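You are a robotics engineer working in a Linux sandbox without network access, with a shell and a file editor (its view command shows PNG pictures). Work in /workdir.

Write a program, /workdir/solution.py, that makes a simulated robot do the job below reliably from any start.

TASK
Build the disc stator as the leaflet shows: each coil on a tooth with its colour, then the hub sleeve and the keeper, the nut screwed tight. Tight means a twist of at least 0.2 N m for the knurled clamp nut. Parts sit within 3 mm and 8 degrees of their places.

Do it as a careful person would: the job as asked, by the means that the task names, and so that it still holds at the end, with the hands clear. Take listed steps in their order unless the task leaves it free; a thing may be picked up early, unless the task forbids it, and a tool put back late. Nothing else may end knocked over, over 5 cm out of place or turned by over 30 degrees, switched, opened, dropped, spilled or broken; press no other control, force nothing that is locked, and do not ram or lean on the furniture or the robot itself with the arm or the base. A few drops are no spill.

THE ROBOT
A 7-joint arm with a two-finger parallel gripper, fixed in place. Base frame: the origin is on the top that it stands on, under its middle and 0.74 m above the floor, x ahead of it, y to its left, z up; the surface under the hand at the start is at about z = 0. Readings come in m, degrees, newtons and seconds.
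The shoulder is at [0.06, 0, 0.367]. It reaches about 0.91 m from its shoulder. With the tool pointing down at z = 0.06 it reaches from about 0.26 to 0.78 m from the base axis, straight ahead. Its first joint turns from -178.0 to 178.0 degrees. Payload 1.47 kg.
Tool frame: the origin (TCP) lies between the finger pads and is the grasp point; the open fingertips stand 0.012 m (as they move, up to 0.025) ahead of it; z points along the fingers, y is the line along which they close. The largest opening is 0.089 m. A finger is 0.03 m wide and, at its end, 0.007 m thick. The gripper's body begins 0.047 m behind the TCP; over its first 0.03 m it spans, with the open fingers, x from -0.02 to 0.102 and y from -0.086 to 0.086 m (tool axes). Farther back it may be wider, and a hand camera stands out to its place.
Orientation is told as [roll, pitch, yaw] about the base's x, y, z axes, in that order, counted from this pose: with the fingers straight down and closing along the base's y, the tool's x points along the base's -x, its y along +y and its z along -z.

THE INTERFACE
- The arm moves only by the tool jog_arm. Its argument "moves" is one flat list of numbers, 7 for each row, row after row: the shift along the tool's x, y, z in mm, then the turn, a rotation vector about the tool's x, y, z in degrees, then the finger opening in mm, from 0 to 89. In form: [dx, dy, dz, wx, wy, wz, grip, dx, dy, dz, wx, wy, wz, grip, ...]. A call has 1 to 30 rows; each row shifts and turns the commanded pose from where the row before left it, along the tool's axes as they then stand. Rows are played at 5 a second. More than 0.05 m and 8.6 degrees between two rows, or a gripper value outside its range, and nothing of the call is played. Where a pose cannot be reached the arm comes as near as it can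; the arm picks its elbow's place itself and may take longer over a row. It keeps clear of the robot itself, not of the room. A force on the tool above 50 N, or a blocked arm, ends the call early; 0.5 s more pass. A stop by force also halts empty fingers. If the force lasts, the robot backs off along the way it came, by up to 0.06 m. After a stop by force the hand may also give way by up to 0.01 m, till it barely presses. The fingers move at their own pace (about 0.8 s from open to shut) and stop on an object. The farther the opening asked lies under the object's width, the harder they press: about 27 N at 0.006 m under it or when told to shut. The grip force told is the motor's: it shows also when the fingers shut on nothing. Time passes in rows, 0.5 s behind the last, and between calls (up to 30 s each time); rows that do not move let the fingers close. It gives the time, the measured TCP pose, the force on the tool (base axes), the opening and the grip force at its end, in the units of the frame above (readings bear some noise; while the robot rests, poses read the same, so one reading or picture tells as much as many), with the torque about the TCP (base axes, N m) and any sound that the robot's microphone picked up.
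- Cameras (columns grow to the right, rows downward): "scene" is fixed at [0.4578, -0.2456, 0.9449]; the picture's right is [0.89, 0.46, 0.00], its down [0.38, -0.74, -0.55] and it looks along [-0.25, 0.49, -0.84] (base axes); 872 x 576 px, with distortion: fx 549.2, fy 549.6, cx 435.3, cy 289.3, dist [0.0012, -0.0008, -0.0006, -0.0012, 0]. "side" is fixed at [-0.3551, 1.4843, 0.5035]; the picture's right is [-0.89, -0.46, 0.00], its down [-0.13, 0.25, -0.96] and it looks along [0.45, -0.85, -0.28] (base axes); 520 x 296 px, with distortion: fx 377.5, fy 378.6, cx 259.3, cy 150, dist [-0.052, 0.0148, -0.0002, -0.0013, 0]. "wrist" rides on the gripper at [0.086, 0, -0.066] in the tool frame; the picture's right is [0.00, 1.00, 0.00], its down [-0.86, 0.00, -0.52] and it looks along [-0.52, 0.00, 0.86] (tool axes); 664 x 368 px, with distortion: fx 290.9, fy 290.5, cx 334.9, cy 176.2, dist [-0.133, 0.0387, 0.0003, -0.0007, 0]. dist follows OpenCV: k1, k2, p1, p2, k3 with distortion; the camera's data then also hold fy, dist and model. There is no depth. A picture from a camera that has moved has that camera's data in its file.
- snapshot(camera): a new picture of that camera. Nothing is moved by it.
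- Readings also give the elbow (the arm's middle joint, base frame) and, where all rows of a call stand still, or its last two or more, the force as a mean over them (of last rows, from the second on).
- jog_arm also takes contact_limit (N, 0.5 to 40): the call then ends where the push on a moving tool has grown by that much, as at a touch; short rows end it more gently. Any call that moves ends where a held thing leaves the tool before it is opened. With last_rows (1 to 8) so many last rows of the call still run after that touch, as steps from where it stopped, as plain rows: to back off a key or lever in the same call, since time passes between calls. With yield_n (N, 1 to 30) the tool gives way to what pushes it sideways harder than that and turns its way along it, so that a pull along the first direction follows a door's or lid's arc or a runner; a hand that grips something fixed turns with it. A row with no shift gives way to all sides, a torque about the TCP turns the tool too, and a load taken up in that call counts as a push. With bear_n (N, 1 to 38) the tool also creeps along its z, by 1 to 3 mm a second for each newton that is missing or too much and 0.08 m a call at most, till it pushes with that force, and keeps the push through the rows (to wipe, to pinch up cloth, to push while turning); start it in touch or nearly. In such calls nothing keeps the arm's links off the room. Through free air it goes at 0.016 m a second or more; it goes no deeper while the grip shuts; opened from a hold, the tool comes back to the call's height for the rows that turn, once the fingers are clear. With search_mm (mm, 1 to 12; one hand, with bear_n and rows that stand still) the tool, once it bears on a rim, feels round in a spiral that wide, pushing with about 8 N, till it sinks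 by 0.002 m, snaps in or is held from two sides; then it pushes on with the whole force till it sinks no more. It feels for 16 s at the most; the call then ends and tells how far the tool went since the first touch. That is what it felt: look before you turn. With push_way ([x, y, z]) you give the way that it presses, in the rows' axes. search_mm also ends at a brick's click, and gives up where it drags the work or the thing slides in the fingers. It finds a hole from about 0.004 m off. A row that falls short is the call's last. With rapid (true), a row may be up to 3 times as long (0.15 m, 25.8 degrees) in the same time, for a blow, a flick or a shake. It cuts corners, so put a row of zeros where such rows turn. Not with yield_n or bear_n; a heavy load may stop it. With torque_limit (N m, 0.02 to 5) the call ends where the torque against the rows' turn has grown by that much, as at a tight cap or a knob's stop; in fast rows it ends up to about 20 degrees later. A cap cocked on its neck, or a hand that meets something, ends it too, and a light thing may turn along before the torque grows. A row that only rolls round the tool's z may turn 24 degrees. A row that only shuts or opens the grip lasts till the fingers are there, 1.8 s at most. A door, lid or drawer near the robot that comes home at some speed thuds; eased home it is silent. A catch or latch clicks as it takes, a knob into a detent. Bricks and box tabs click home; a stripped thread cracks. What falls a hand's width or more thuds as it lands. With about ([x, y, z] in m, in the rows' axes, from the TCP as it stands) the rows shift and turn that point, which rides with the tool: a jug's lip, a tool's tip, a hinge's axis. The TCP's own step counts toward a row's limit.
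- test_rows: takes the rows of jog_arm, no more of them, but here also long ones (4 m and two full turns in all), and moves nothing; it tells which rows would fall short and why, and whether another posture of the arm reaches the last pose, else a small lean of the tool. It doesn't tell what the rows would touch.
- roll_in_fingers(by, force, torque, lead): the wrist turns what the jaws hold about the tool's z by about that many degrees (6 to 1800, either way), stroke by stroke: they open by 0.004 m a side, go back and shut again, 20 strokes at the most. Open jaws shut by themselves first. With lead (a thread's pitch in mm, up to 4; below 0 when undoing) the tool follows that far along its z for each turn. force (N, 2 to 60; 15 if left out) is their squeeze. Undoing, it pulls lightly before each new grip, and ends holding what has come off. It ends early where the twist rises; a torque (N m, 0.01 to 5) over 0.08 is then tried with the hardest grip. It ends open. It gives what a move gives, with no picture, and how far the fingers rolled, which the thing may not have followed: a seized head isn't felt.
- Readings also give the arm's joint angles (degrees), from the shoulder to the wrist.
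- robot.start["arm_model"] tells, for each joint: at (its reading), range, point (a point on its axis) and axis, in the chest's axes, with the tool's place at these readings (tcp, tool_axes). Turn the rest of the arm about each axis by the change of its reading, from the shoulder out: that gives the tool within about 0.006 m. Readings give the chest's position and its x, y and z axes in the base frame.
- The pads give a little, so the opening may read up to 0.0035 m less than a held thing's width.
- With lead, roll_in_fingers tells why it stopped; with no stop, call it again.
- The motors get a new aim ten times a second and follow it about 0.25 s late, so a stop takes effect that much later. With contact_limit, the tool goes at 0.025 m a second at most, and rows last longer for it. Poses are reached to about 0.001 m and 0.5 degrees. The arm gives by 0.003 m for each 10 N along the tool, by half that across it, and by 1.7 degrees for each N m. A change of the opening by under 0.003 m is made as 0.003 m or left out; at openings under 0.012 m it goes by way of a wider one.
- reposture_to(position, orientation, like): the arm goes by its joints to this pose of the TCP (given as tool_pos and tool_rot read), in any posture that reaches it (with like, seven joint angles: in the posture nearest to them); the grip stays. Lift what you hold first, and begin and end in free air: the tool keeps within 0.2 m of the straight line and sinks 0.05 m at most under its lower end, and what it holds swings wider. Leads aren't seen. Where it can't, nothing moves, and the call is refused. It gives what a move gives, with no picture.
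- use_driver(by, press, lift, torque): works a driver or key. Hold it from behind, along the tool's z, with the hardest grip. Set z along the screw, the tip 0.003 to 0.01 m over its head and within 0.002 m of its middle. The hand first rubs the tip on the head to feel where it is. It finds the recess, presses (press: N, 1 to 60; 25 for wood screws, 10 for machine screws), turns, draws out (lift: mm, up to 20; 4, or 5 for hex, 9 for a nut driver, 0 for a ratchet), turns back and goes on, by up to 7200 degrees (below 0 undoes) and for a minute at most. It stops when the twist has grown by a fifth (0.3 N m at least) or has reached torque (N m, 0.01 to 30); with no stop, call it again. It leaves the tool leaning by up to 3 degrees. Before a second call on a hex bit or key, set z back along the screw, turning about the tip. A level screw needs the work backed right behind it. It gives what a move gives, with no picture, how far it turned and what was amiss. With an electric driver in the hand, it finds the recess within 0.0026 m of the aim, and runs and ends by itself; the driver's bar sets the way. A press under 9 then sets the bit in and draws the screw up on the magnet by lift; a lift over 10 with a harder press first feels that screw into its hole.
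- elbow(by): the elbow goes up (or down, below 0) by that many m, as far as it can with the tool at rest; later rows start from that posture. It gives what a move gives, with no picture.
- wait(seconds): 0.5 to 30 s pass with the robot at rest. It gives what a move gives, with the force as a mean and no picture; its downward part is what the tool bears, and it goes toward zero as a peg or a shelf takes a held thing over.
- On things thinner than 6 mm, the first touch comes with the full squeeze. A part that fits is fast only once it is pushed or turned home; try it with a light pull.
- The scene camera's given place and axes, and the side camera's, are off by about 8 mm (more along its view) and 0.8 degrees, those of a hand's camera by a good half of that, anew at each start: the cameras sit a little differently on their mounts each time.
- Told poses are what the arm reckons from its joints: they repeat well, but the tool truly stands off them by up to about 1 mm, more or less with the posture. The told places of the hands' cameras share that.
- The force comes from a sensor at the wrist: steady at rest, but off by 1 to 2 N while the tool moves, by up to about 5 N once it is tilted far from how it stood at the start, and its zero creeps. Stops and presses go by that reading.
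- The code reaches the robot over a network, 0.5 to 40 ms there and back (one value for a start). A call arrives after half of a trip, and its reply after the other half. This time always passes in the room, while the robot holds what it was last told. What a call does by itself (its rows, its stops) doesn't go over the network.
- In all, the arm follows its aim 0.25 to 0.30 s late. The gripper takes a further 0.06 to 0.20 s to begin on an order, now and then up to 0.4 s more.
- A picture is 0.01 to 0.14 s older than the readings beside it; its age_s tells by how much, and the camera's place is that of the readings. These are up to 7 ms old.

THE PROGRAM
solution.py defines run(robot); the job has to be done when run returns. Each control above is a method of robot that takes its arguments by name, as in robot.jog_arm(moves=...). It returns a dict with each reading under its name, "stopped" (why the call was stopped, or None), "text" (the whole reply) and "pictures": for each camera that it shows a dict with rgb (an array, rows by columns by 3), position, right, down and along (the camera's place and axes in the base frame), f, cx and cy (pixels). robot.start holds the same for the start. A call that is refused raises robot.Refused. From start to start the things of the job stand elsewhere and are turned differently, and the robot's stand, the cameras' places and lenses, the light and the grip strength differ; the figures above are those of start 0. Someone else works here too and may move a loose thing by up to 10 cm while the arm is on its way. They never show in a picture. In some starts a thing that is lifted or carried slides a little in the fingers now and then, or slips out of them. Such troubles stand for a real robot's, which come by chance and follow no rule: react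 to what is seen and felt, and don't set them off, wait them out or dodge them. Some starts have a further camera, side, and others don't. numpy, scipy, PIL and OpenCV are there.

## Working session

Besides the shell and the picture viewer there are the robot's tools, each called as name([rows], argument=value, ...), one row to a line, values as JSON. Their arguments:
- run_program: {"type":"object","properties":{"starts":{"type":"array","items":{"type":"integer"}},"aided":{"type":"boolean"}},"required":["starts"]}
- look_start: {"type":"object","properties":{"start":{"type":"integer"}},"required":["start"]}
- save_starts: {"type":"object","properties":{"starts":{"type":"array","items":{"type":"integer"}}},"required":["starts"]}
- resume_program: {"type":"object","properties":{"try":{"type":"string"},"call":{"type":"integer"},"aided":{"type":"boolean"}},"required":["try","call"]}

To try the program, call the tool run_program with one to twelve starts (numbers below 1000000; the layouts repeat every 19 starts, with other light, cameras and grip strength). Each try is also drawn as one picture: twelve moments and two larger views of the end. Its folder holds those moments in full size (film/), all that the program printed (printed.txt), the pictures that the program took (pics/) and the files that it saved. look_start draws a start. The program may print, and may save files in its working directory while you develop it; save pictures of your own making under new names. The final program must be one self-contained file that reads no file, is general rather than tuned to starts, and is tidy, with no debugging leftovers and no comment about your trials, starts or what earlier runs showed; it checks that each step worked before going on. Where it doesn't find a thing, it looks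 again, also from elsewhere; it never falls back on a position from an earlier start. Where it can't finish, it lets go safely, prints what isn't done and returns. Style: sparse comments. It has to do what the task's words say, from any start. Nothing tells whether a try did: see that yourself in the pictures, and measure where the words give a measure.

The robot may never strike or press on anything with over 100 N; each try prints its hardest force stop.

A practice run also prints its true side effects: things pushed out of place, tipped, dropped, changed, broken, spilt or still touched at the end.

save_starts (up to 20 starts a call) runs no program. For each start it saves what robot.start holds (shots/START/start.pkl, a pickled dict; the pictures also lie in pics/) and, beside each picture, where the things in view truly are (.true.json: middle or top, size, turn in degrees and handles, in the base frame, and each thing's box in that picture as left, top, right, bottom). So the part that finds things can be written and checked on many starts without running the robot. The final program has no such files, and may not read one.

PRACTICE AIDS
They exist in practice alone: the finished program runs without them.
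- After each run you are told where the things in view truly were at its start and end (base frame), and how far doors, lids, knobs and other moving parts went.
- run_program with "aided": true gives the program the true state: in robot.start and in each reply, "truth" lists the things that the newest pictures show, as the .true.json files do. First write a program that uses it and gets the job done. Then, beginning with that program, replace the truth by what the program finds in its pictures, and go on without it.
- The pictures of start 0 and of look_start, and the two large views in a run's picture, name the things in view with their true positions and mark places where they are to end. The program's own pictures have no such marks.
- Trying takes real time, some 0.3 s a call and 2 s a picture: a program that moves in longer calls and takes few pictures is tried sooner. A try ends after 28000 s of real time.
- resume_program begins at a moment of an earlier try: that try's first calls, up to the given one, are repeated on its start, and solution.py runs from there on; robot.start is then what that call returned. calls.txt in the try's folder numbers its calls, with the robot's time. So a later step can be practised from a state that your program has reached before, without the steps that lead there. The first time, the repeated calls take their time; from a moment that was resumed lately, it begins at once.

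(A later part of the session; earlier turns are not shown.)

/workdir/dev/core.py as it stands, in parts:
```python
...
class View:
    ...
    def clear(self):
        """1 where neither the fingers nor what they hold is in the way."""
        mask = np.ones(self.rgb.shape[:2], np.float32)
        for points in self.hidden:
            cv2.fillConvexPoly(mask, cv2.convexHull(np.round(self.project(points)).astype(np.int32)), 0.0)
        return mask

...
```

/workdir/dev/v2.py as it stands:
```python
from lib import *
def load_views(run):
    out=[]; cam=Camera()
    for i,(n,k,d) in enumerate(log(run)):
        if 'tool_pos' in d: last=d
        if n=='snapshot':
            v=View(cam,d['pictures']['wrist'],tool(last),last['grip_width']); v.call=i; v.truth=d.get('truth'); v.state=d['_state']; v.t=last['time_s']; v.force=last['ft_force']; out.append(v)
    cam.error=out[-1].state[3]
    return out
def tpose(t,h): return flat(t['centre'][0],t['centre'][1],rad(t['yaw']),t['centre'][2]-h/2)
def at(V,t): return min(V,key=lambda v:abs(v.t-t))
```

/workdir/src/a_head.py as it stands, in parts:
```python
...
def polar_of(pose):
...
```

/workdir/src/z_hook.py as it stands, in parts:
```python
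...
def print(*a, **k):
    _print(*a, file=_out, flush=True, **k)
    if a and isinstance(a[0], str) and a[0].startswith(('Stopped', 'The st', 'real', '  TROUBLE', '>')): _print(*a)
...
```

run_program(starts=[114,115,116,117,118,119,124,127,129], aided=true)

```text
start 114: the program ran to its end; ended at 545 s after 388 calls; force stops 0; side effects: none; picture: runs/021_start114/film.png
truly, at the start (base frame, m): toothed stator disc middle [0.246, 0.348, 0.029], turned -87.0 degrees; red coil middle [0.39, 0.321, 0.01], turned 77.0 degrees; yellow coil middle [0.205, 0.095, 0.01], turned -10.0 degrees; blue coil middle [0.349, 0.689, 0.01], turned -115.0 degrees; red coil middle [0.413, -0.057, 0.01], turned 116.0 degrees; yellow coil middle [0.397, 0.43, 0.01], turned -74.0 degrees; blue coil middle [0.301, -0.082, 0.01], turned 164.0 degrees; red coil middle [0.477, 0.669, 0.01], turned 13.0 degrees; yellow coil middle [0.2, 0.56, 0.01], turned 26.0 degrees; blue coil middle [0.089, 0.255, 0.01], turned 131.0 degrees; hub sleeve middle [0.43, 0.033, 0.01], turned -113.0 degrees; coil keeper middle [0.383, 0.562, 0.009], turned -57.0 degrees; knurled clamp nut middle [0.287, 0.217, 0.008], turned 84.0 degrees
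truly, at the end (base frame, m): toothed stator disc middle [0.245, 0.346, 0.029], turned -86.0 degrees; red coil middle [0.186, 0.341, 0.022], turned -176.0 degrees; yellow coil middle [0.231, 0.403, 0.022], turned 104.0 degrees; blue coil middle [0.299, 0.369, 0.022], turned 24.0 degrees; red coil middle [0.271, 0.398, 0.022], turned 64.0 degrees; yellow coil middle [0.302, 0.33, 0.022], turned -16.0 degrees; blue coil middle [0.197, 0.38, 0.022], turned 143.0 degrees; red coil middle [0.279, 0.297, 0.022], turned -56.0 degrees; yellow coil middle [0.203, 0.305, 0.022], turned -136.0 degrees; blue coil middle [0.24, 0.287, 0.022], turned -96.0 degrees; hub sleeve middle [0.245, 0.346, 0.022], turned -32.0 degrees; coil keeper middle [0.245, 0.346, 0.041], turned -48.0 degrees; knurled clamp nut middle [0.245, 0.346, 0.058], turned -132.0 degrees; leaflet middle [0.578, 0.27, 0.133], turned -90.0 degrees
  TROUBLE the disc was not where it had been 127.5
  TROUBLE the yellow part is not where it was 206.8
  TROUBLE the blue part slipped out of the fingers 273.6
The stator is built and the nut is tight.
real 482 s, cpu 24 s

start 115: the program ran to its end; ended at 613 s after 429 calls; force stops 0; side effects: none; picture: runs/021_start115/film.png
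truly, at the start (base frame, m): toothed stator disc middle [0.405, 0.155, 0.029], turned -99.0 degrees; red coil middle [0.171, 0.256, 0.01], turned 71.0 degrees; yellow coil middle [0.715, 0.375, 0.01], turned -23.0 degrees; blue coil middle [0.316, 0.364, 0.01], turned -171.0 degrees; red coil middle [0.405, 0.369, 0.01], turned -151.0 degrees; yellow coil middle [0.254, 0.218, 0.01], turned 174.0 degrees; blue coil middle [0.689, 0.15, 0.01], turned -88.0 degrees; red coil middle [0.097, 0.357, 0.01], turned 166.0 degrees; yellow coil middle [0.029, 0.46, 0.01], turned 100.0 degrees; blue coil middle [0.593, 0.257, 0.01], turned -151.0 degrees; hub sleeve middle [0.523, 0.442, 0.01], turned 60.0 degrees; coil keeper middle [-0.072, 0.247, 0.009], turned -23.0 degrees; knurled clamp nut middle [0.548, 0.34, 0.008], turned -28.0 degrees; leaflet middle [0.358, 0.599, 0.133], turned 3.0 degrees
truly, at the end (base frame, m): toothed stator disc middle [0.402, 0.155, 0.029], turned -102.0 degrees; red coil middle [0.441, 0.199, 0.022], turned 48.0 degrees; yellow coil middle [0.35, 0.128, 0.022], turned -152.0 degrees; blue coil middle [0.366, 0.202, 0.022], turned 128.0 degrees; red coil middle [0.42, 0.099, 0.022], turned -73.0 degrees; yellow coil middle [0.405, 0.214, 0.022], turned 88.0 degrees; blue coil middle [0.38, 0.101, 0.022], turned -112.0 degrees; red coil middle [0.345, 0.169, 0.022], turned 168.0 degrees; yellow coil middle [0.452, 0.124, 0.022], turned -32.0 degrees; blue coil middle [0.461, 0.163, 0.022], turned 7.0 degrees; hub sleeve middle [0.403, 0.155, 0.022], turned 37.0 degrees; coil keeper middle [0.403, 0.155, 0.041], turned -127.0 degrees; knurled clamp nut middle [0.402, 0.155, 0.058], turned 96.0 degrees
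  TROUBLE the red part slipped out of the fingers 91.9
  TROUBLE the red part slipped out of the fingers 101.5
  TROUBLE the blue part slipped out of the fingers 253.0
  TROUBLE the nut part has gone 366.6
The stator is built and the nut is tight.
real 576 s, cpu 23 s

start 116: the program ran to its end; ended at 572 s after 390 calls; force stops 0; side effects: none; picture: runs/021_start116/film.png
truly, at the start (base frame, m): toothed stator disc middle [0.3, 0.259, 0.029], turned 11.0 degrees; red coil middle [-0.118, 0.459, 0.01], turned 51.0 degrees; yellow coil middle [0.57, 0.319, 0.01], turned 8.0 degrees; blue coil middle [0.001, 0.515, 0.01], turned -34.0 degrees; red coil middle [0.759, 0.335, 0.01], turned -111.0 degrees; yellow coil middle [0.202, 0.419, 0.01], turned 14.0 degrees; blue coil middle [0.589, 0.396, 0.01], turned 84.0 degrees; red coil middle [0.098, 0.235, 0.01], turned 31.0 degrees; yellow coil middle [0.084, 0.346, 0.01], turned 35.0 degrees; blue coil middle [0.447, 0.288, 0.01], turned -79.0 degrees; hub sleeve middle [0.664, 0.205, 0.01], turned 169.0 degrees; coil keeper middle [-0.065, 0.286, 0.009], turned 21.0 degrees; knurled clamp nut middle [0.474, 0.171, 0.008], turned 127.0 degrees; leaflet middle [0.279, 0.584, 0.133], turned 4.0 degrees
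truly, at the end (base frame, m): toothed stator disc middle [0.299, 0.257, 0.029], turned 12.0 degrees; red coil middle [0.312, 0.199, 0.022], turned -78.0 degrees; yellow coil middle [0.244, 0.236, 0.022], turned -158.0 degrees; blue coil middle [0.271, 0.205, 0.022], turned -118.0 degrees; red coil middle [0.244, 0.276, 0.022], turned 161.0 degrees; yellow coil middle [0.307, 0.315, 0.022], turned 81.0 degrees; blue coil middle [0.268, 0.308, 0.022], turned 121.0 degrees; red coil middle [0.343, 0.296, 0.022], turned 42.0 degrees; yellow coil middle [0.346, 0.221, 0.022], turned -38.0 degrees; blue coil middle [0.359, 0.259, 0.022], turned 2.0 degrees; hub sleeve middle [0.3, 0.257, 0.022], turned -162.0 degrees; coil keeper middle [0.299, 0.258, 0.041], turned -40.0 degrees; knurled clamp nut middle [0.299, 0.257, 0.058], turned -77.0 degrees; leaflet middle [0.279, 0.584, 0.133], turned 4.0 degrees
  TROUBLE the red part is not where it was 55.0
  TROUBLE the red part is not where it was 57.8
  TROUBLE the arm cannot get at the red part that way 79.4
  TROUBLE the arm cannot get at the red part that way 79.4
  TROUBLE the arm cannot get at the red part that way 79.4
  TROUBLE the arm cannot get at the red part that way 79.4
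  TROUBLE the arm cannot get at the red part that way 79.4
  TROUBLE the arm cannot get at the red part that way 79.4
  TROUBLE the arm cannot get at the red part that way 79.4
  TROUBLE the arm stopped on its way (None) 90.7
  TROUBLE it found no way there; nothing moved 122.6
The stator is built and the nut is tight.
real 518 s, cpu 35 s

start 117: the program ran to its end; ended at 575 s after 384 calls; force stops 0; side effects: none; picture: runs/021_start117/film.png
truly, at the start (base frame, m): toothed stator disc middle [0.518, -0.156, 0.029], turned -43.0 degrees; red coil middle [0.52, 0.023, 0.01], turned -141.0 degrees; yellow coil middle [0.602, -0.291, 0.01], turned -121.0 degrees; blue coil middle [0.392, 0.033, 0.01], turned 144.0 degrees; red coil middle [0.731, -0.289, 0.01], turned 26.0 degrees; yellow coil middle [0.37, 0.137, 0.01], turned -19.0 degrees; blue coil middle [0.6, -0.446, 0.01], turned 78.0 degrees; red coil middle [0.409, 0.224, 0.01], turned 61.0 degrees; yellow coil middle [0.443, 0.103, 0.01], turned -71.0 degrees; blue coil middle [0.669, -0.041, 0.01], turned 43.0 degrees; hub sleeve middle [0.745, -0.119, 0.01], turned 88.0 degrees; coil keeper middle [0.25, 0.071, 0.009], turned -32.0 degrees; knurled clamp nut middle [0.648, -0.201, 0.008], turned -153.0 degrees
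truly, at the end (base frame, m): toothed stator disc middle [0.517, -0.161, 0.029], turned -48.0 degrees; red coil middle [0.474, -0.201, 0.022], turned -138.0 degrees; yellow coil middle [0.51, -0.219, 0.022], turned -98.0 degrees; blue coil middle [0.458, -0.163, 0.022], turned -177.0 degrees; red coil middle [0.572, -0.179, 0.022], turned -18.0 degrees; yellow coil middle [0.572, -0.138, 0.022], turned 22.0 degrees; blue coil middle [0.548, -0.211, 0.022], turned -58.0 degrees; red coil middle [0.504, -0.103, 0.022], turned 102.0 degrees; yellow coil middle [0.47, -0.125, 0.022], turned 143.0 degrees; blue coil middle [0.544, -0.109, 0.022], turned 62.0 degrees; hub sleeve middle [0.517, -0.161, 0.022], turned 77.0 degrees; coil keeper middle [0.517, -0.161, 0.041], turned -68.0 degrees; knurled clamp nut middle [0.517, -0.161, 0.058], turned -33.0 degrees; leaflet middle [0.748, 0.094, 0.133], turned -45.0 degrees
The stator is built and the nut is tight.
real 599 s, cpu 22 s

start 118: the program ran to its end; ended at 454 s after 410 calls; force stops 0; side effects: none; picture: runs/021_start118/film.png
truly, at the start (base frame, m): toothed stator disc middle [0.283, -0.075, 0.029], turned 42.0 degrees; red coil middle [0.191, 0.124, 0.01], turned 23.0 degrees; yellow coil middle [0.634, -0.215, 0.01], turned -68.0 degrees; blue coil middle [0.234, 0.178, 0.01], turned 46.0 degrees; red coil middle [0.515, -0.114, 0.01], turned -107.0 degrees; yellow coil middle [0.443, 0.167, 0.01], turned -175.0 degrees; blue coil middle [0.688, -0.084, 0.01], turned 42.0 degrees; red coil middle [0.234, 0.375, 0.01], turned -170.0 degrees; yellow coil middle [0.168, 0.225, 0.01], turned 24.0 degrees; blue coil middle [0.354, 0.074, 0.01], turned -61.0 degrees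; hub sleeve middle [0.599, 0.013, 0.01], turned 38.0 degrees; coil keeper middle [0.055, 0.267, 0.009], turned -72.0 degrees; knurled clamp nut middle [0.453, -0.013, 0.008], turned -134.0 degrees; leaflet middle [0.582, 0.271, 0.133], turned -41.0 degrees
truly, at the end (base frame, m): toothed stator disc middle [0.283, -0.074, 0.029], turned 41.0 degrees; red coil middle [0.225, -0.086, 0.022], turned -169.0 degrees; yellow coil middle [0.246, -0.12, 0.022], turned -127.0 degrees; blue coil middle [0.234, 0.178, 0.01], turned 46.0 degrees; red coil middle [0.322, -0.117, 0.022], turned -49.0 degrees; yellow coil middle [0.341, -0.082, 0.022], turned -9.0 degrees; blue coil middle [0.334, -0.044, 0.022], turned 32.0 degrees; red coil middle [0.302, -0.017, 0.022], turned 71.0 degrees; yellow coil middle [0.261, -0.019, 0.022], turned 112.0 degrees; blue coil middle [0.285, -0.133, 0.022], turned -88.0 degrees; hub sleeve middle [0.599, 0.013, 0.01], turned 38.0 degrees; coil keeper middle [0.055, 0.267, 0.009], turned -72.0 degrees; knurled clamp nut middle [0.453, -0.013, 0.008], turned -134.0 degrees; leaflet middle [0.582, 0.271, 0.133], turned -41.0 degrees; small bore guide middle [-0.1, 0.409, 0.022], turned -45.0 degrees; small square core middle [-0.062, 0.479, 0.013], turned -35.0 degrees
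  TROUBLE the yellow part is not where it was 184.3
  TROUBLE the yellow part is not where it was 186.3
  TROUBLE the yellow part has gone 237.6
  TROUBLE the yellow part slipped out of the fingers 268.5
  TROUBLE the blue part slipped out of the fingers 315.0
  TROUBLE the blue part slipped out of the fingers 325.7
  TROUBLE the blue part has gone 381.8
  TROUBLE the blue part has gone 394.6
  TROUBLE the blue part has gone 400.6
  TROUBLE the blue part has gone 407.1
  TROUBLE the blue part has gone 413.4
  TROUBLE the blue part has gone 419.6
  TROUBLE the blue part has gone 427.4
  TROUBLE the blue part has gone 440.4
  TROUBLE the blue part has gone 446.6
  TROUBLE the blue part has gone 452.6
Stopped: the blue part has gone. Not done: 1 x blue, 1 x sleeve, 1 x keeper, 1 x nut, tightening the nut.
real 356 s, cpu 28 s

start 119: the program ran to its end; ended at 492 s after 362 calls; force stops 0; side effects: none; picture: runs/021_start119/film.png
truly, at the start (base frame, m): toothed stator disc middle [0.311, 0.007, 0.029], turned -45.0 degrees; red coil middle [0.37, 0.148, 0.01], turned -169.0 degrees; yellow coil middle [0.583, -0.276, 0.01], turned -59.0 degrees; blue coil middle [0.014, 0.336, 0.01], turned 40.0 degrees; red coil middle [0.55, -0.106, 0.01], turned 34.0 degrees; yellow coil middle [0.444, -0.053, 0.01], turned 18.0 degrees; blue coil middle [0.519, 0.002, 0.01], turned -39.0 degrees; red coil middle [0.203, 0.307, 0.01], turned -84.0 degrees; yellow coil middle [0.31, 0.208, 0.01], turned 102.0 degrees; blue coil middle [0.439, -0.198, 0.01], turned 8.0 degrees; hub sleeve middle [0.586, -0.174, 0.01], turned -64.0 degrees; coil keeper middle [0.189, 0.162, 0.009], turned -93.0 degrees; knurled clamp nut middle [0.541, -0.206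, 0.008], turned 25.0 degrees
truly, at the end (base frame, m): toothed stator disc middle [0.309, 0.011, 0.029], turned -45.0 degrees; red coil middle [0.267, -0.03, 0.022], turned -135.0 degrees; yellow coil middle [0.304, -0.048, 0.022], turned -95.0 degrees; blue coil middle [0.342, -0.037, 0.022], turned -55.0 degrees; red coil middle [0.294, 0.069, 0.022], turned 105.0 degrees; yellow coil middle [0.261, 0.045, 0.022], turned 145.0 degrees; blue coil middle [0.25, 0.006, 0.022], turned -175.0 degrees; red coil middle [0.366, -0.005, 0.022], turned -15.0 degrees; yellow coil middle [0.363, 0.036, 0.022], turned 25.0 degrees; blue coil middle [0.335, 0.064, 0.022], turned 65.0 degrees; hub sleeve middle [0.309, 0.011, 0.022], turned -70.0 degrees; coil keeper middle [0.309, 0.011, 0.041], turned -105.0 degrees; knurled clamp nut middle [0.309, 0.011, 0.058], turned 166.0 degrees; leaflet middle [0.478, 0.287, 0.133], turned -54.0 degrees
The stator is built and the nut is tight.
real 439 s, cpu 24 s

start 124: the program ran to its end; ended at 626 s after 405 calls; force stops 0; side effects: none; picture: runs/021_start124/film.png
truly, at the start (base frame, m): toothed stator disc middle [0.159, -0.212, 0.029], turned 166.0 degrees; red coil middle [0.16, 0.067, 0.01], turned 9.0 degrees; yellow coil middle [0.477, -0.364, 0.01], turned 172.0 degrees; blue coil middle [0.223, 0.411, 0.01], turned -132.0 degrees; red coil middle [0.353, -0.222, 0.01], turned -65.0 degrees; yellow coil middle [0.208, 0.162, 0.01], turned -77.0 degrees; blue coil middle [0.253, -0.389, 0.01], turned -60.0 degrees; red coil middle [0.381, 0.299, 0.01], turned -60.0 degrees; yellow coil middle [0.434, 0.196, 0.01], turned 57.0 degrees; blue coil middle [0.373, 0.061, 0.01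], turned -164.0 degrees; hub sleeve middle [0.327, -0.364, 0.01], turned -145.0 degrees; coil keeper middle [0.142, 0.268, 0.009], turned -55.0 degrees; knurled clamp nut middle [0.168, -0.48, 0.008], turned -72.0 degrees; leaflet middle [0.609, -0.097, 0.133], turned -87.0 degrees
truly, at the end (base frame, m): toothed stator disc middle [0.159, -0.212, 0.029], turned 166.0 degrees; red coil middle [0.173, -0.155, 0.022], turned 76.0 degrees; yellow coil middle [0.126, -0.261, 0.022], turned -124.0 degrees; blue coil middle [0.105, -0.188, 0.022], turned 156.0 degrees; red coil middle [0.103, -0.228, 0.022], turned -164.0 degrees; yellow coil middle [0.133, -0.158, 0.022], turned 116.0 degrees; blue coil middle [0.166, -0.27, 0.022], turned -84.0 degrees; red coil middle [0.202, -0.252, 0.022], turned -44.0 degrees; yellow coil middle [0.218, -0.216, 0.022], turned -4.0 degrees; blue coil middle [0.207, -0.177, 0.022], turned 36.0 degrees; hub sleeve middle [0.159, -0.212, 0.022], turned -160.0 degrees; coil keeper middle [0.158, -0.212, 0.041], turned 163.0 degrees; knurled clamp nut middle [0.159, -0.212, 0.058], turned 71.0 degrees
The stator is built and the nut is tight.
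real 540 s, cpu 24 s

start 127: the program ran to its end; ended at 174 s after 146 calls; force stops 0; side effects: none; picture: runs/021_start127/film.png
truly, at the start (base frame, m): toothed stator disc middle [0.231, 0.184, 0.029], turned 179.0 degrees; red coil middle [-0.131, 0.229, 0.01], turned -74.0 degrees; yellow coil middle [0.466, 0.413, 0.01], turned 76.0 degrees; blue coil middle [0.092, 0.263, 0.01], turned 68.0 degrees; red coil middle [0.485, 0.082, 0.01], turned 117.0 degrees; yellow coil middle [0.223, 0.37, 0.01], turned -19.0 degrees; blue coil middle [0.377, 0.091, 0.01], turned 176.0 degrees; red coil middle [-0.002, 0.319, 0.01], turned -111.0 degrees; yellow coil middle [0.127, 0.407, 0.01], turned -91.0 degrees; blue coil middle [0.386, 0.251, 0.01], turned -104.0 degrees; hub sleeve middle [0.535, 0.485, 0.01], turned 17.0 degrees; coil keeper middle [0.02, 0.417, 0.009], turned 175.0 degrees; knurled clamp nut middle [0.373, 0.39, 0.008], turned 155.0 degrees; leaflet middle [0.239, 0.6, 0.133], turned 5.0 degrees
truly, at the end (base frame, m): toothed stator disc middle [0.231, 0.184, 0.029], turned 179.0 degrees; red coil middle [-0.131, 0.229, 0.01], turned -74.0 degrees; yellow coil middle [0.466, 0.413, 0.01], turned 76.0 degrees; blue coil middle [0.092, 0.263, 0.01], turned 68.0 degrees; red coil middle [0.232, 0.243, 0.022], turned 88.0 degrees; yellow coil middle [0.223, 0.37, 0.01], turned -19.0 degrees; blue coil middle [0.377, 0.091, 0.01], turned 176.0 degrees; red coil middle [0.281, 0.154, 0.022], turned -31.0 degrees; yellow coil middle [0.127, 0.407, 0.01], turned -91.0 degrees; blue coil middle [0.386, 0.251, 0.01], turned -104.0 degrees; hub sleeve middle [0.535, 0.485, 0.01], turned 17.0 degrees; coil keeper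 middle [0.02, 0.417, 0.009], turned 175.0 degrees; knurled clamp nut middle [0.373, 0.39, 0.008], turned 155.0 degrees; small bore guide middle [-0.31, 0.218, 0.022], turned 0.0 degrees; small square core middle [-0.333, 0.295, 0.013], turned 10.0 degrees; large bore guide middle [-0.38, 0.222, 0.022], turned 0.0 degrees
  TROUBLE the arm cannot get at the red part that way 107.7
  TROUBLE the arm cannot get at the red part that way 107.7
  TROUBLE the arm cannot get at the red part that way 107.7
  TROUBLE the arm cannot get at the red part that way 107.7
  TROUBLE the arm cannot get at the red part that way 107.7
  TROUBLE the red part has gone 120.3
  TROUBLE the arm cannot get at the red part that way 129.7
  TROUBLE the red part has gone 138.0
  TROUBLE the red part has gone 155.9
  TROUBLE the red part has gone 172.3
Stopped: the red part has gone. Not done: 1 x red, 3 x yellow, 3 x blue, 1 x sleeve, 1 x keeper, 1 x nut, tightening the nut.
real 154 s, cpu 26 s

start 129: the program ran to its end; ended at 536 s after 373 calls; force stops 0; side effects: none; picture: runs/021_start129/film.png
truly, at the start (base frame, m): toothed stator disc middle [0.35, 0.085, 0.029], turned -67.0 degrees; red coil middle [0.156, 0.123, 0.01], turned 35.0 degrees; yellow coil middle [0.602, 0.176, 0.01], turned 55.0 degrees; blue coil middle [0.203, 0.365, 0.01], turned 150.0 degrees; red coil middle [0.571, 0.262, 0.01], turned -36.0 degrees; yellow coil middle [0.236, 0.264, 0.01], turned -115.0 degrees; blue coil middle [0.694, 0.059, 0.01], turned -178.0 degrees; red coil middle [-0.127, 0.281, 0.01], turned 51.0 degrees; yellow coil middle [0.107, 0.37, 0.01], turned -160.0 degrees; blue coil middle [0.369, 0.251, 0.01], turned 113.0 degrees; hub sleeve middle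 [0.742, 0.147, 0.01], turned -66.0 degrees; coil keeper middle [0.057, 0.248, 0.009], turned -32.0 degrees; knurled clamp nut middle [0.408, 0.37, 0.008], turned -5.0 degrees; leaflet middle [0.268, 0.536, 0.133], turned 3.0 degrees
truly, at the end (base frame, m): toothed stator disc middle [0.35, 0.085, 0.029], turned -67.0 degrees; red coil middle [0.295, 0.062, 0.022], turned -157.0 degrees; yellow coil middle [0.319, 0.134, 0.022], turned 123.0 degrees; blue coil middle [0.393, 0.124, 0.022], turned 42.0 degrees; red coil middle [0.397, 0.05, 0.022], turned -38.0 degrees; yellow coil middle [0.323, 0.032, 0.022], turned -117.0 degrees; blue coil middle [0.363, 0.027, 0.022], turned -77.0 degrees; red coil middle [0.357, 0.143, 0.022], turned 82.0 degrees; yellow coil middle [0.408, 0.087, 0.022], turned 3.0 degrees; blue coil middle [0.294, 0.103, 0.022], turned 163.0 degrees; hub sleeve middle [0.35, 0.085, 0.022], turned -57.0 degrees; coil keeper middle [0.35, 0.085, 0.041], turned -98.0 degrees; knurled clamp nut middle [0.35, 0.085, 0.058], turned 88.0 degrees
  TROUBLE the arm cannot get at the red part that way 91.0
  TROUBLE the arm cannot get at the red part that way 91.0
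  TROUBLE the arm cannot get at the red part that way 91.0
  TROUBLE the arm cannot get at the red part that way 91.0
  TROUBLE the arm cannot get at the red part that way 91.0
The stator is built and the nut is tight.
real 469 s, cpu 25 s
```

```bash
cd /workdir/runs; sed -n 1,200p 021_start127/dev.txt | cut -c1-200 | grep -v "held q\|seated\| in h"
```

```text
  short row 2 (row 2: the arm would meet the robot's body; short by 0.086 m and 12.0 degrees; another posture of the a
  straighten [ 44. -36.   2. 140.   1.  76.  -1.]
cal 8 [-2.5  5.6 -0.4  5.2  0.8  2.6] 0.25 [0.231  0.1837 0.1593] ybrybrybr
[('kee', 0.97), ('blu', 0.9), ('blu', 0.89), ('red', 0.87), ('sle', 0.87), ('yel', 0.86), ('blu', 0.85), ('yel', 0.84), ('red', 0.84), ('yel', 0.83), ('nut', 0.75), ('red', 0.65)] True
 pick red [0.485 0.082] 0/0.0 w 0.0422 J7 -47.5 t 67.7
  straighten [ 87. -36.   2. 140.   1.  76.  -1.]
 pick red [-0.003  0.32 ] 0/0.0 w 0.0422 J7 145.1 t 89.6
  straighten [ 87. -36.   2. 140.   1.  76.  -1.]
  short row 2, 3, 4 (row 2: the arm would meet the robot's body; short by 0.076 m and 10.0 degrees; another posture of
  TROUBLE the arm cannot get at the red part that way 107.7
  short row 2, 3, 4 (row 2: the arm would meet the robot's body; short by 0.057 m and 9.0 degrees; another posture of 
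  TROUBLE the arm cannot get at the red part that way 107.7
  short row 2, 3, 4 (row 2: the arm would meet the robot's body; short by 0.114 m and 16.0 degrees; another posture of
  TROUBLE the arm cannot get at the red part that way 107.7
  short row 3, 4, 5 (row 3: the arm would meet the robot's body; short by 0.104 m and 19.0 degrees; another posture of
  TROUBLE the arm cannot get at the red part that way 107.7
  short row 2, 3, 4 (row 2: the arm would meet the robot's body; short by 0.086 m and 10.0 degrees; another posture of
  TROUBLE the arm cannot get at the red part that way 107.7
  TROUBLE the red part has gone 120.3
  search red [-0.13  0.23] True 0
  straighten [ 87. -36.   2. 140.   1.  76.  -1.]
  short row 2, 3, 4 (row 2: the arm would meet the robot's body; short by 0.055 m and 7.0 degrees; another posture of 
  TROUBLE the arm cannot get at the red part that way 129.7
  TROUBLE the red part has gone 138.0
  search red [-0.13  0.23] True 0
  straighten [ 87. -36.   2. 140.   1.  76.  -1.]
  TROUBLE the red part has gone 155.9
  search red [-0.13  0.23] True 0
  straighten [ 87. -35.   2. 140.   1.  76.  -1.]
  TROUBLE the red part has gone 172.3
Stopped: the red part has gone. Not done: 1 x red, 3 x yellow, 3 x blue, 1 x sleeve, 1 x keeper, 1 x nut, tightening the nut.
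real 154 s, cpu 26 s
```

```bash
cd /workdir/runs; cut -c1-200 021_start118/dev.txt | grep -v "held q\|seated\| in h" | tail -62; echo; cut -c1-200 021_start116/dev.txt | grep -v "held q\|seated\| in h" | head -50
```

```text
  straighten [ 34. -36.  -7. 140.  -4.  76.   4.]
  straighten [-24. -35.   5. 140.   3.  76.  -3.]
cal 9 [ 1.3 -3.4  6.1 -4.6 -0.5 -2.4] 0.27 [ 0.2844 -0.075   0.5512] brybrybry
[('kee', 0.96), ('nut', 0.91), ('sle', 0.9), ('yel', 0.87), ('red', 0.85), ('red', 0.84), ('yel', 0.83), ('blu', 0.83), ('blu', 0.83), ('red', 0.81), ('yel', 0.76), ('blu', 0.66)] True
 pick red [ 0.514 -0.113] 0/0.0 w 0.0422 J7 -17.7 t 89.5
  straighten [ 56. -36.   7. 140.   4.  76.  -4.]
 pick red [0.235 0.373] 0/0.0 w 0.0422 J7 -29.1 t 110.8
  straighten [ 53. -35.  -8. 139.  -5.  76.   5.]
 pick red [0.188 0.123] 16/1.3 w 0.0464 J7 -7.0 t 132.8
  felt h -0.2 [0.6, 0.8, 1.5] stopped in row 2: it sank and bears again, or is h 169.7
  straighten [ 32. -36.  -7. 140.  -4.  76.   5.]
  TROUBLE the yellow part is not where it was 184.3
  TROUBLE the yellow part is not where it was 186.3
 pick yellow [0.393 0.232] 0/0.0 w 0.0422 J7 -81.7 t 190.9
  straighten [-29. -36.   7. 140.   4.  76.  -4.]
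 pick yellow [ 0.63  -0.216] 8/0.3 w 0.0422 J7 -32.4 t 218.4
  TROUBLE the yellow part has gone 237.6
  search yellow [0.17 0.23] True 0
  straighten [ 56. -36.   6. 140.   4.  76.  -4.]
 pick yellow [0.166 0.226] 0/0.7 w 0.0464 J7 80.3 t 250.3
  TROUBLE the yellow part slipped out of the fingers 268.5
  search yellow [0.3  0.24] True 0
 pick yellow [0.272 0.342] 8/0.3 w 0.0422 J7 79.9 t 276.7
  felt h -0.4 [0.1, 1.0, 4.9]  305.2
 pick blue [0.354 0.074] 0/0.0 w 0.0422 J7 12.7 t 313.9
  TROUBLE the blue part slipped out of the fingers 315.0
  search blue [0.35 0.07] True 0
 pick blue [0.352 0.076] 0/0.0 w 0.0422 J7 24.8 t 321.1
  TROUBLE the blue part slipped out of the fingers 325.7
  search blue [ 0.29 -0.14] True 1
  search blue [ 0.29 -0.14] True 0
 pick blue [ 0.366 -0.184] 0/0.0 w 0.0422 J7 1.7 t 336.9
  straighten [-16. -36.   6. 140.   4.  76.  -4.]
 pick blue [ 0.686 -0.081] 0/0.0 w 0.0422 J7 43.3 t 361.2
  felt h 0.4 [0.5, 0.1, 0.8] stopped in row 2: it sank and bears again, or is h 374.4
  TROUBLE the blue part has gone 381.8
  search blue [0.23 0.18] True 0
  straighten [ 36. -36.   6. 140.   4.  75.  -4.]
  TROUBLE the blue part has gone 394.6
  search blue [0.23 0.18] True 0
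  TROUBLE the blue part has gone 400.6
  search blue [0.23 0.18] True 0
  TROUBLE the blue part has gone 407.1
  search blue [0.23 0.18] True 0
  TROUBLE the blue part has gone 413.4
  search blue [0.23 0.18] True 0
  TROUBLE the blue part has gone 419.6
  search blue [0.23 0.18] True 0
  TROUBLE the blue part has gone 427.4
  straighten [ 41. -36.   6. 139.   4.  76.  -4.]
  search blue [0.23 0.18] True 0
  TROUBLE the blue part has gone 440.4
  search blue [0.23 0.18] True 0
  TROUBLE the blue part has gone 446.6
  search blue [0.23 0.18] True 0
  TROUBLE the blue part has gone 452.6
Stopped: the blue part has gone. Not done: 1 x blue, 1 x sleeve, 1 x keeper, 1 x nut, tightening the nut.
real 356 s, cpu 28 s

  straighten [ 44. -35.   2. 139.   1.  76.  -2.]
cal 10 [-1.4 -0.1  0.6 -4.9  2.2 -6.4] 0.28 [0.3009 0.2601 0.0146] brybrybry
[('kee', 0.9), ('sle', 0.9), ('nut', 0.9), ('blu', 0.88), ('yel', 0.86), ('yel', 0.81), ('yel', 0.78), ('red', 0.77), ('red', 0.77), ('blu', 0.75), ('blu', 0.72), ('red', 0.54)] True
  TROUBLE the red part is not where it was 55.0
  TROUBLE the red part is not where it was 57.8
 pick red [-0.182  0.516] 16/0.6 w 0.042 J7 -21.9 t 63.5
  short row 2, 3 (row 2: the arm is stretched; short by 0.121 m and 9.0 degrees; another posture of the arm reaches th
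  TROUBLE the arm cannot get at the red part that way 79.4
  short row 2, 3 (row 2: joint 7 at its end (1 is at the shoulder); short by 0.11 m and 9.0 degrees; another posture o
  TROUBLE the arm cannot get at the red part that way 79.4
  short row 3, 4, 5 (row 3: joint 7 at its end (1 is at the shoulder); short by 0.095 m and 31.0 degrees; another post
  TROUBLE the arm cannot get at the red part that way 79.4
  short row 2, 3 (row 2: the arm is stretched; short by 0.107 m and 9.0 degrees; another posture of the arm reaches th
  TROUBLE the arm cannot get at the red part that way 79.4
  short row 2, 3 (row 2: joint 7 at its end (1 is at the shoulder); short by 0.087 m and 8.0 degrees; another posture 
  TROUBLE the arm cannot get at the red part that way 79.4
  short row 3, 4, 5 (row 3: joint 7 at its end (1 is at the shoulder); short by 0.08 m and 26.0 degrees; another postu
  TROUBLE the arm cannot get at the red part that way 79.4
  short row 2, 3 (row 2: the arm is stretched; short by 0.121 m and 4.0 degrees; another posture of the arm reaches th
  TROUBLE the arm cannot get at the red part that way 79.4
  TROUBLE the arm stopped on its way (None) 90.7
  straighten [ 34. -36.  -7. 140.  -4.  76.   4.]
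 pick red [0.76  0.335] 40/2.1 w 0.0465 J7 -77.6 t 108.2
  straighten [ 37. -36.   6. 140.   4.  76.  -4.]
 pick red [0.462 0.4  ] 0/0.0 w 0.042 J7 -98.9 t 137.4
 pick red [0.098 0.234] 20/2.5 w 0.0497 J7 -2.4 t 154.7
 pick yellow [0.085 0.346] 0/0.0 w 0.042 J7 -27.7 t 190.3
 pick yellow [0.57  0.321] 0/0.0 w 0.042 J7 93.7 t 210.6
 pick yellow [0.203 0.419] 8/0.3 w 0.042 J7 -40.9 t 232.0
 pick blue [0.447 0.288] 0/0.0 w 0.042 J7 12.8 t 249.8
 pick blue [0.588 0.397] 0/0.0 w 0.042 J7 33.7 t 266.6
  felt h 0.1 [0.3, 0.4, 6.5]  294.2
  pressed 0.6 True
 pick blue [0.001 0.517] 0/0.0 w 0.042 J7 -114.6 t 312.4
 pick sleeve [0.663 0.206] 0/0.0 w 0.0276 J7 -0.8 t 335.9
  felt h -0.1 [-0.3, 0.6, 0.2] stopped in row 2: it sank and bears again, or is h 353.3
 pick keeper [-0.064  0.287] 0/0.0 w 0.0339 J7 41.9 t 362.5
 pick nut [0.473 0.171] 0/0.0 w 0.028 J7 6.9 t 379.5
  pull 2.5 -6.3
  grip 28.3 [0.9, 1.5, 2.1] limit 0.15 88 [0.5, 3.2, 0.0] 0.02 
  grip 27.8 [0.5, 0.5, 0.1] limit 0.15 88 [0.7, 3.2, -0.1] 0.03 
  grip 28.1 [1.2, 1.3, 0.1] limit 0.15 88 [1.9, 4.7, -0.2] 0.02 
  grip 28.0 [2.9, -0.3, 0.0] limit 0.15 88 [-1.8, 3.4, -0.2] 0.02 
  grip 28.3 [1.7, 1.8, 0.1] limit 0.15 88 [2.3, 3.8, -0.2] 0.02 
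  grip 27.5 [0.7, 0.6, 0.3] limit 0.15 88 [0.7, 3.5, 0.0] 0.03 
  grip 27.8 [-0.6, -2.5, 0.9] limit 0.15 88 [-0.2, -2.1, -0.1] -0.01 
  grip 27.9 [-0.6, -0.8, 0.4] limit 0.15 88 [-0.5, -2.3, -0.2] -0.01 
  grip 28.1 [0.3, 0.3, 0.4] limit 0.15 88 [0.9, 1.0, 0.1] -0.03 
  grip 28.4 [0.9, -0.2, 0.2] limit 0.15 88 [0.5, 0.9, 0.4] -0.02 
  grip 28.6 [0.5, 0.5, 0.5] limit 0.15 88 [0.3, 0.3, 0.4] -0.02 
```

```bash
cd /workdir/dev; cat lib.py | head -60; cat > w1.py <<'E'
from v2 import *
ims=[]
for run,ts in (('021_start118',(237.6,381.8,394.6)),('021_start127',(120.3,138,155.9))):
    V=load_views(run)
    for t in ts:
        v=at(V,t); im=v.rgb.copy().astype(np.uint8); 
        im=np.ascontiguousarray(im); cv2.putText(im,f'{run[-3:]} {v.t} call {v.call}',(5,20),0,0.6,(255,0,0),2)
        c=v.clear(); cs,_=cv2.findContours((c<0.5).astype(np.uint8),cv2.RETR_LIST,cv2.CHAIN_APPROX_SIMPLE); cv2.drawContours(im,cs,-1,(0,255,0),1)
        ims.append(im); print(run,v.t,v.call,np.round(polar_of(v.tool)*[57.3,1,1,57.3,57.3,57.3],2))
o=np.vstack([np.hstack([ims[i],ims[i+3]]) for i in range(3)])
cv2.imwrite('/workdir/v/a.png',o[...,::-1])
E
python3 w1.py
```

```text
import pickle, glob, sys, json, numpy as np, cv2
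def load(parts='a b c d e f g'):
    src=''.join(open(f).read() for p in parts.split() for f in sorted(glob.glob(f'/workdir/src/{p}_*.py')))
    open('/workdir/dev/core.py','w').write(src)
load()
sys.path.insert(0,'/workdir/dev')
from core import *
from cam import start, truth, show, grid
def log(run):
    f=open(glob.glob(f'/workdir/runs/{run}*/log.pkl')[0],'rb'); out=[]
    while True:
        try: n,k,d=pickle.load(f)
        except EOFError: return out
        for p in (d.get('pictures') or {}).values(): p['rgb']=cv2.imdecode(p['rgb'],1)
        out.append((n,k,d))
def tool(d): return frame(d['tool_pos'],Rotation.from_euler('xyz',d['tool_rot'],degrees=True).as_matrix()@np.diag([-1.,1,-1]))
def views(run,cam=None):
    cam=cam or Camera(); out=[]
    for i,(n,k,d) in enumerate(log(run)):
        if 'tool_pos' in d: last=d
        if n=='snapshot' and 'wrist' in d['pictures']:
            v=View(cam,d['pictures']['wrist'],tool(last),last['grip_width']); v.call=i; v.truth=d.get('truth'); out.append(v)
    return out
def roommap(room):
    im=np.zeros(room.SIZE+(3,),np.float32)
    for f in room.free: im+=f[...,None]*np.array([25,40,25])
    P=np.dstack([room.cells,np.zeros(room.SIZE)])
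    if room.leaflet is not None:
        d=room.leaflet_distance(P); im[(d<0.0)&(d>-0.007)]=(255,0,0)
    o=np.maximum(PLATE[0,:2]-room.cells,room.cells-PLATE[1,:2]).max(2); im[abs(o)<0.003]=(0,0,255)
    return np.ascontiguousarray(im[::-1,::-1])
def calib(run):
    import re
    line=[l for l in open(glob.glob(f'/workdir/runs/{run}*/printed.txt')[0]) if l.startswith('cal')][-1]
    a=[np.array(x.split(),float) for x in re.findall(r'\[([^\]]*)\]',line)]
    cam=Camera(); cam.error=nudge(a[0]/1000); return cam,flat(*a[1])
def draw(v,faces,pose,zoom=3,size=(330,230),edges=None,mask=False):
    P=np.vstack([p for f in faces for p,_ in f]); u=v.project(place(pose,P)); c=u.mean(0)
    rgb=v.rgb+(1-v.clear())[...,None]*np.float32([20,0,0])*mask
    w,h=size; o=c-np.array([w,h])/zoom/2*2
    M=np.array([[zoom,0,-o[0]*zoom],[0,zoom,-o[1]*zoom]]); im=cv2.warpAffine(rgb,M,(2*w,2*h),flags=cv2.INTER_CUBIC)
    for q in (u-o)*zoom: cv2.circle(im,(int(round(q[0])),int(round(q[1]))),1,(255,255,255),-1)
    if edges:
        for q,wt in zip((edges[1]-o)*zoom,edges[3]):
            if wt>0.1: cv2.circle(im,(int(round(q[0])),int(round(q[1]))),1,(0,255,0),-1)
    return im
021_start118 237.6 196 [ 6.290e+01  2.600e-01  3.000e-02  5.857e+01 -1.677e+01  2.726e+01]
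021_start118 381.8 322 [ 4.440e+01  2.500e-01  3.000e-02  8.843e+01 -7.800e-01  3.159e+01]
021_start118 394.6 334 [ 4.473e+01  2.500e-01  3.000e-02  8.903e+01 -5.400e-01  3.200e+01]
021_start127 120.3 105 [ 1.301e+02  3.000e-01  3.000e-02  1.051e+01 -4.755e+01  8.520e+00]
021_start127 138.0 119 [ 1.2994e+02  3.1000e-01  3.0000e-02  9.7900e+00 -4.7320e+01  8.0900e+00]
021_start127 155.9 132 [ 1.3015e+02  3.0000e-01  3.0000e-02  1.0290e+01 -4.7320e+01  8.6700e+00]
```

View /workdir/v/a.png

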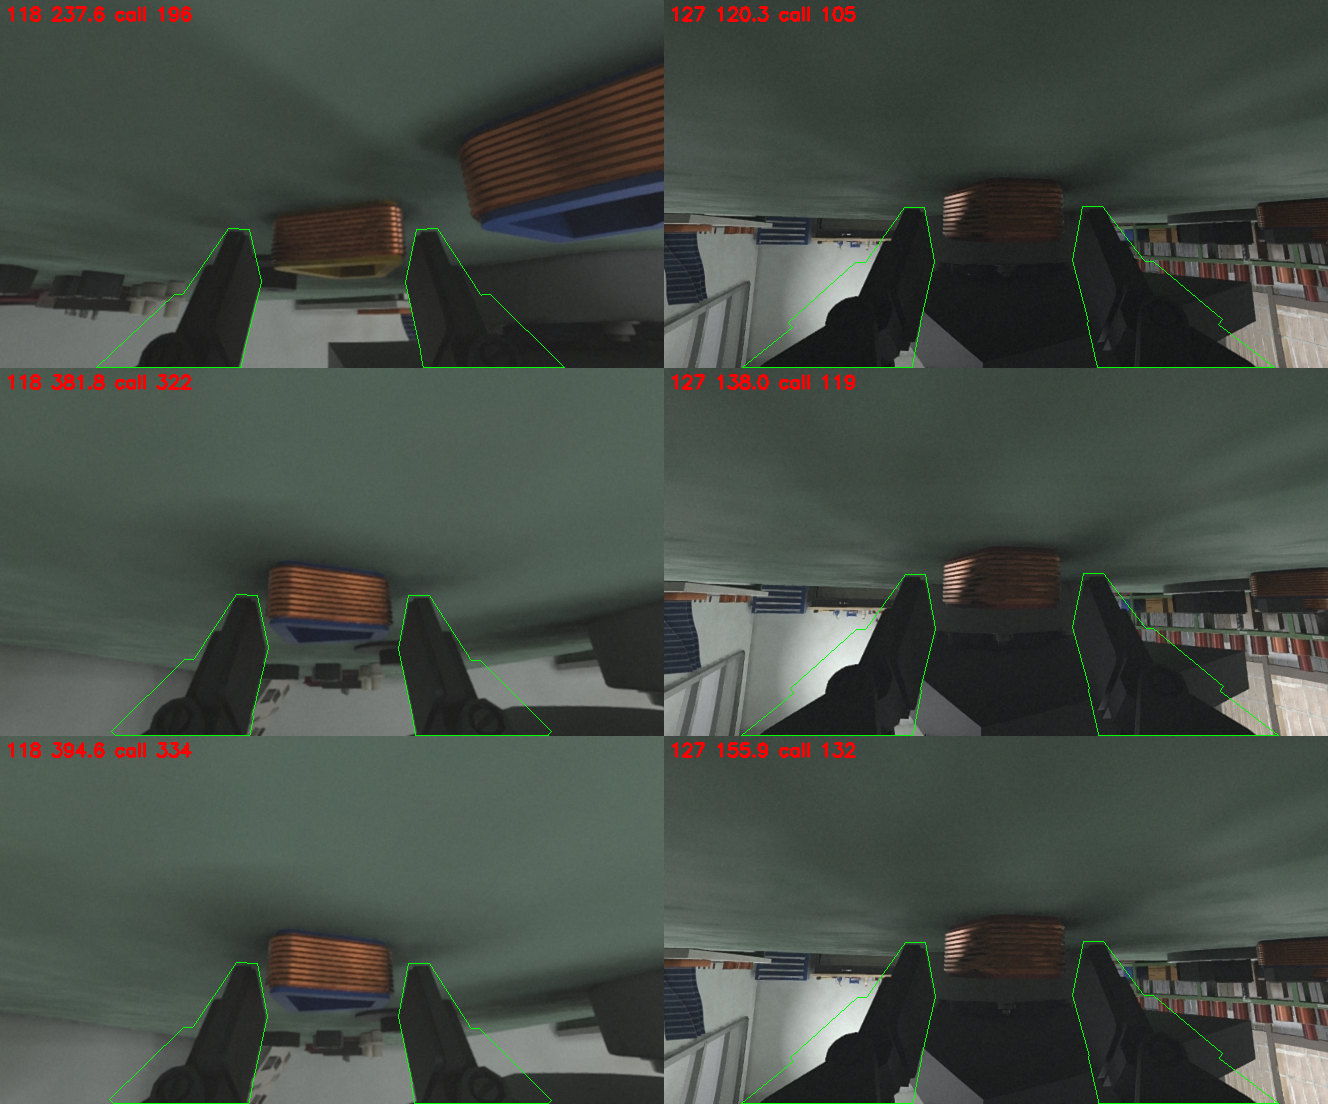

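```bash
cd /workdir/runs; cut -c1-200 019_start109/dev.txt | grep -v "held q\|seated\| in h" | tail -30; ls 019_start109 019_start109/film | head -40; ls ../shots | head -50
```

```text
cal 8 [-2.   2.3  0.9 -1.9  6.4  0.1] 0.19 [ 0.4461 -0.2601  0.5796] brybrybry
[('kee', 0.94), ('sle', 0.88), ('yel', 0.87), ('blu', 0.86), ('red', 0.85), ('yel', 0.84), ('red', 0.83), ('red', 0.82), ('blu', 0.8), ('yel', 0.74), ('nut', 0.7), ('blu', 0.68)] True
 pick red [ 0.631 -0.336] 0/0.0 w 0.042 J7 -7.2 t 53.1
 pick red [ 0.241 -0.28 ] 0/0.0 w 0.042 J7 5.9 t 69.6
  felt h 0.2 [0.2, 0.1, 1.0] stopped in row 2: it sank and bears again, or is h 90.0
 pick red [ 0.211 -0.038] 24/0.8 w 0.042 J7 3.8 t 101.3
 pick yellow [ 0.599 -0.145] 0/0.0 w 0.042 J7 38.0 t 125.9
 pick yellow [ 0.177 -0.173] 8/1.0 w 0.0464 J7 -11.8 t 147.1
  TROUBLE there is no room to take and fit a yellow part 158.0
  TROUBLE there is no room to take and fit a yellow part 158.0
  TROUBLE there is no room to take and fit a yellow part 158.0
  TROUBLE there is no room to take and fit a yellow part 158.0
  TROUBLE there is no room to take and fit a yellow part 158.0
  TROUBLE there is no room to take and fit a yellow part 158.0
  TROUBLE there is no room to take and fit a yellow part 158.0
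  TROUBLE there is no room to take and fit a yellow part 158.0
  TROUBLE there is no room to take and fit a yellow part 158.0
  TROUBLE there is no room to take and fit a yellow part 158.0
Stopped: there is no room to take and fit a yellow part. Not done: 1 x yellow, 3 x blue, 1 x sleeve, 1 x keeper, 1 x nut, tightening the nut.
real 182 s, cpu 23 s
019_start109:
calls.txt
dev.txt
film
film.png
log.pkl
pics
printed.txt
solution.py

019_start109/film:
00_0s.png
01_12s.png
02_26s.png
03_38s.png
04_52s.png
05_62s.png
06_90s.png
07_102s.png
08_118s.png
09_134s.png
10_150s.png
11_167s.png
0
1
10
11
12
13
14
15
16
17
18
19
2
20
21
22
23
24
25
26
27
28
29
3
30
31
32
33
34
35
36
37
4
5
6
7
8
9
```

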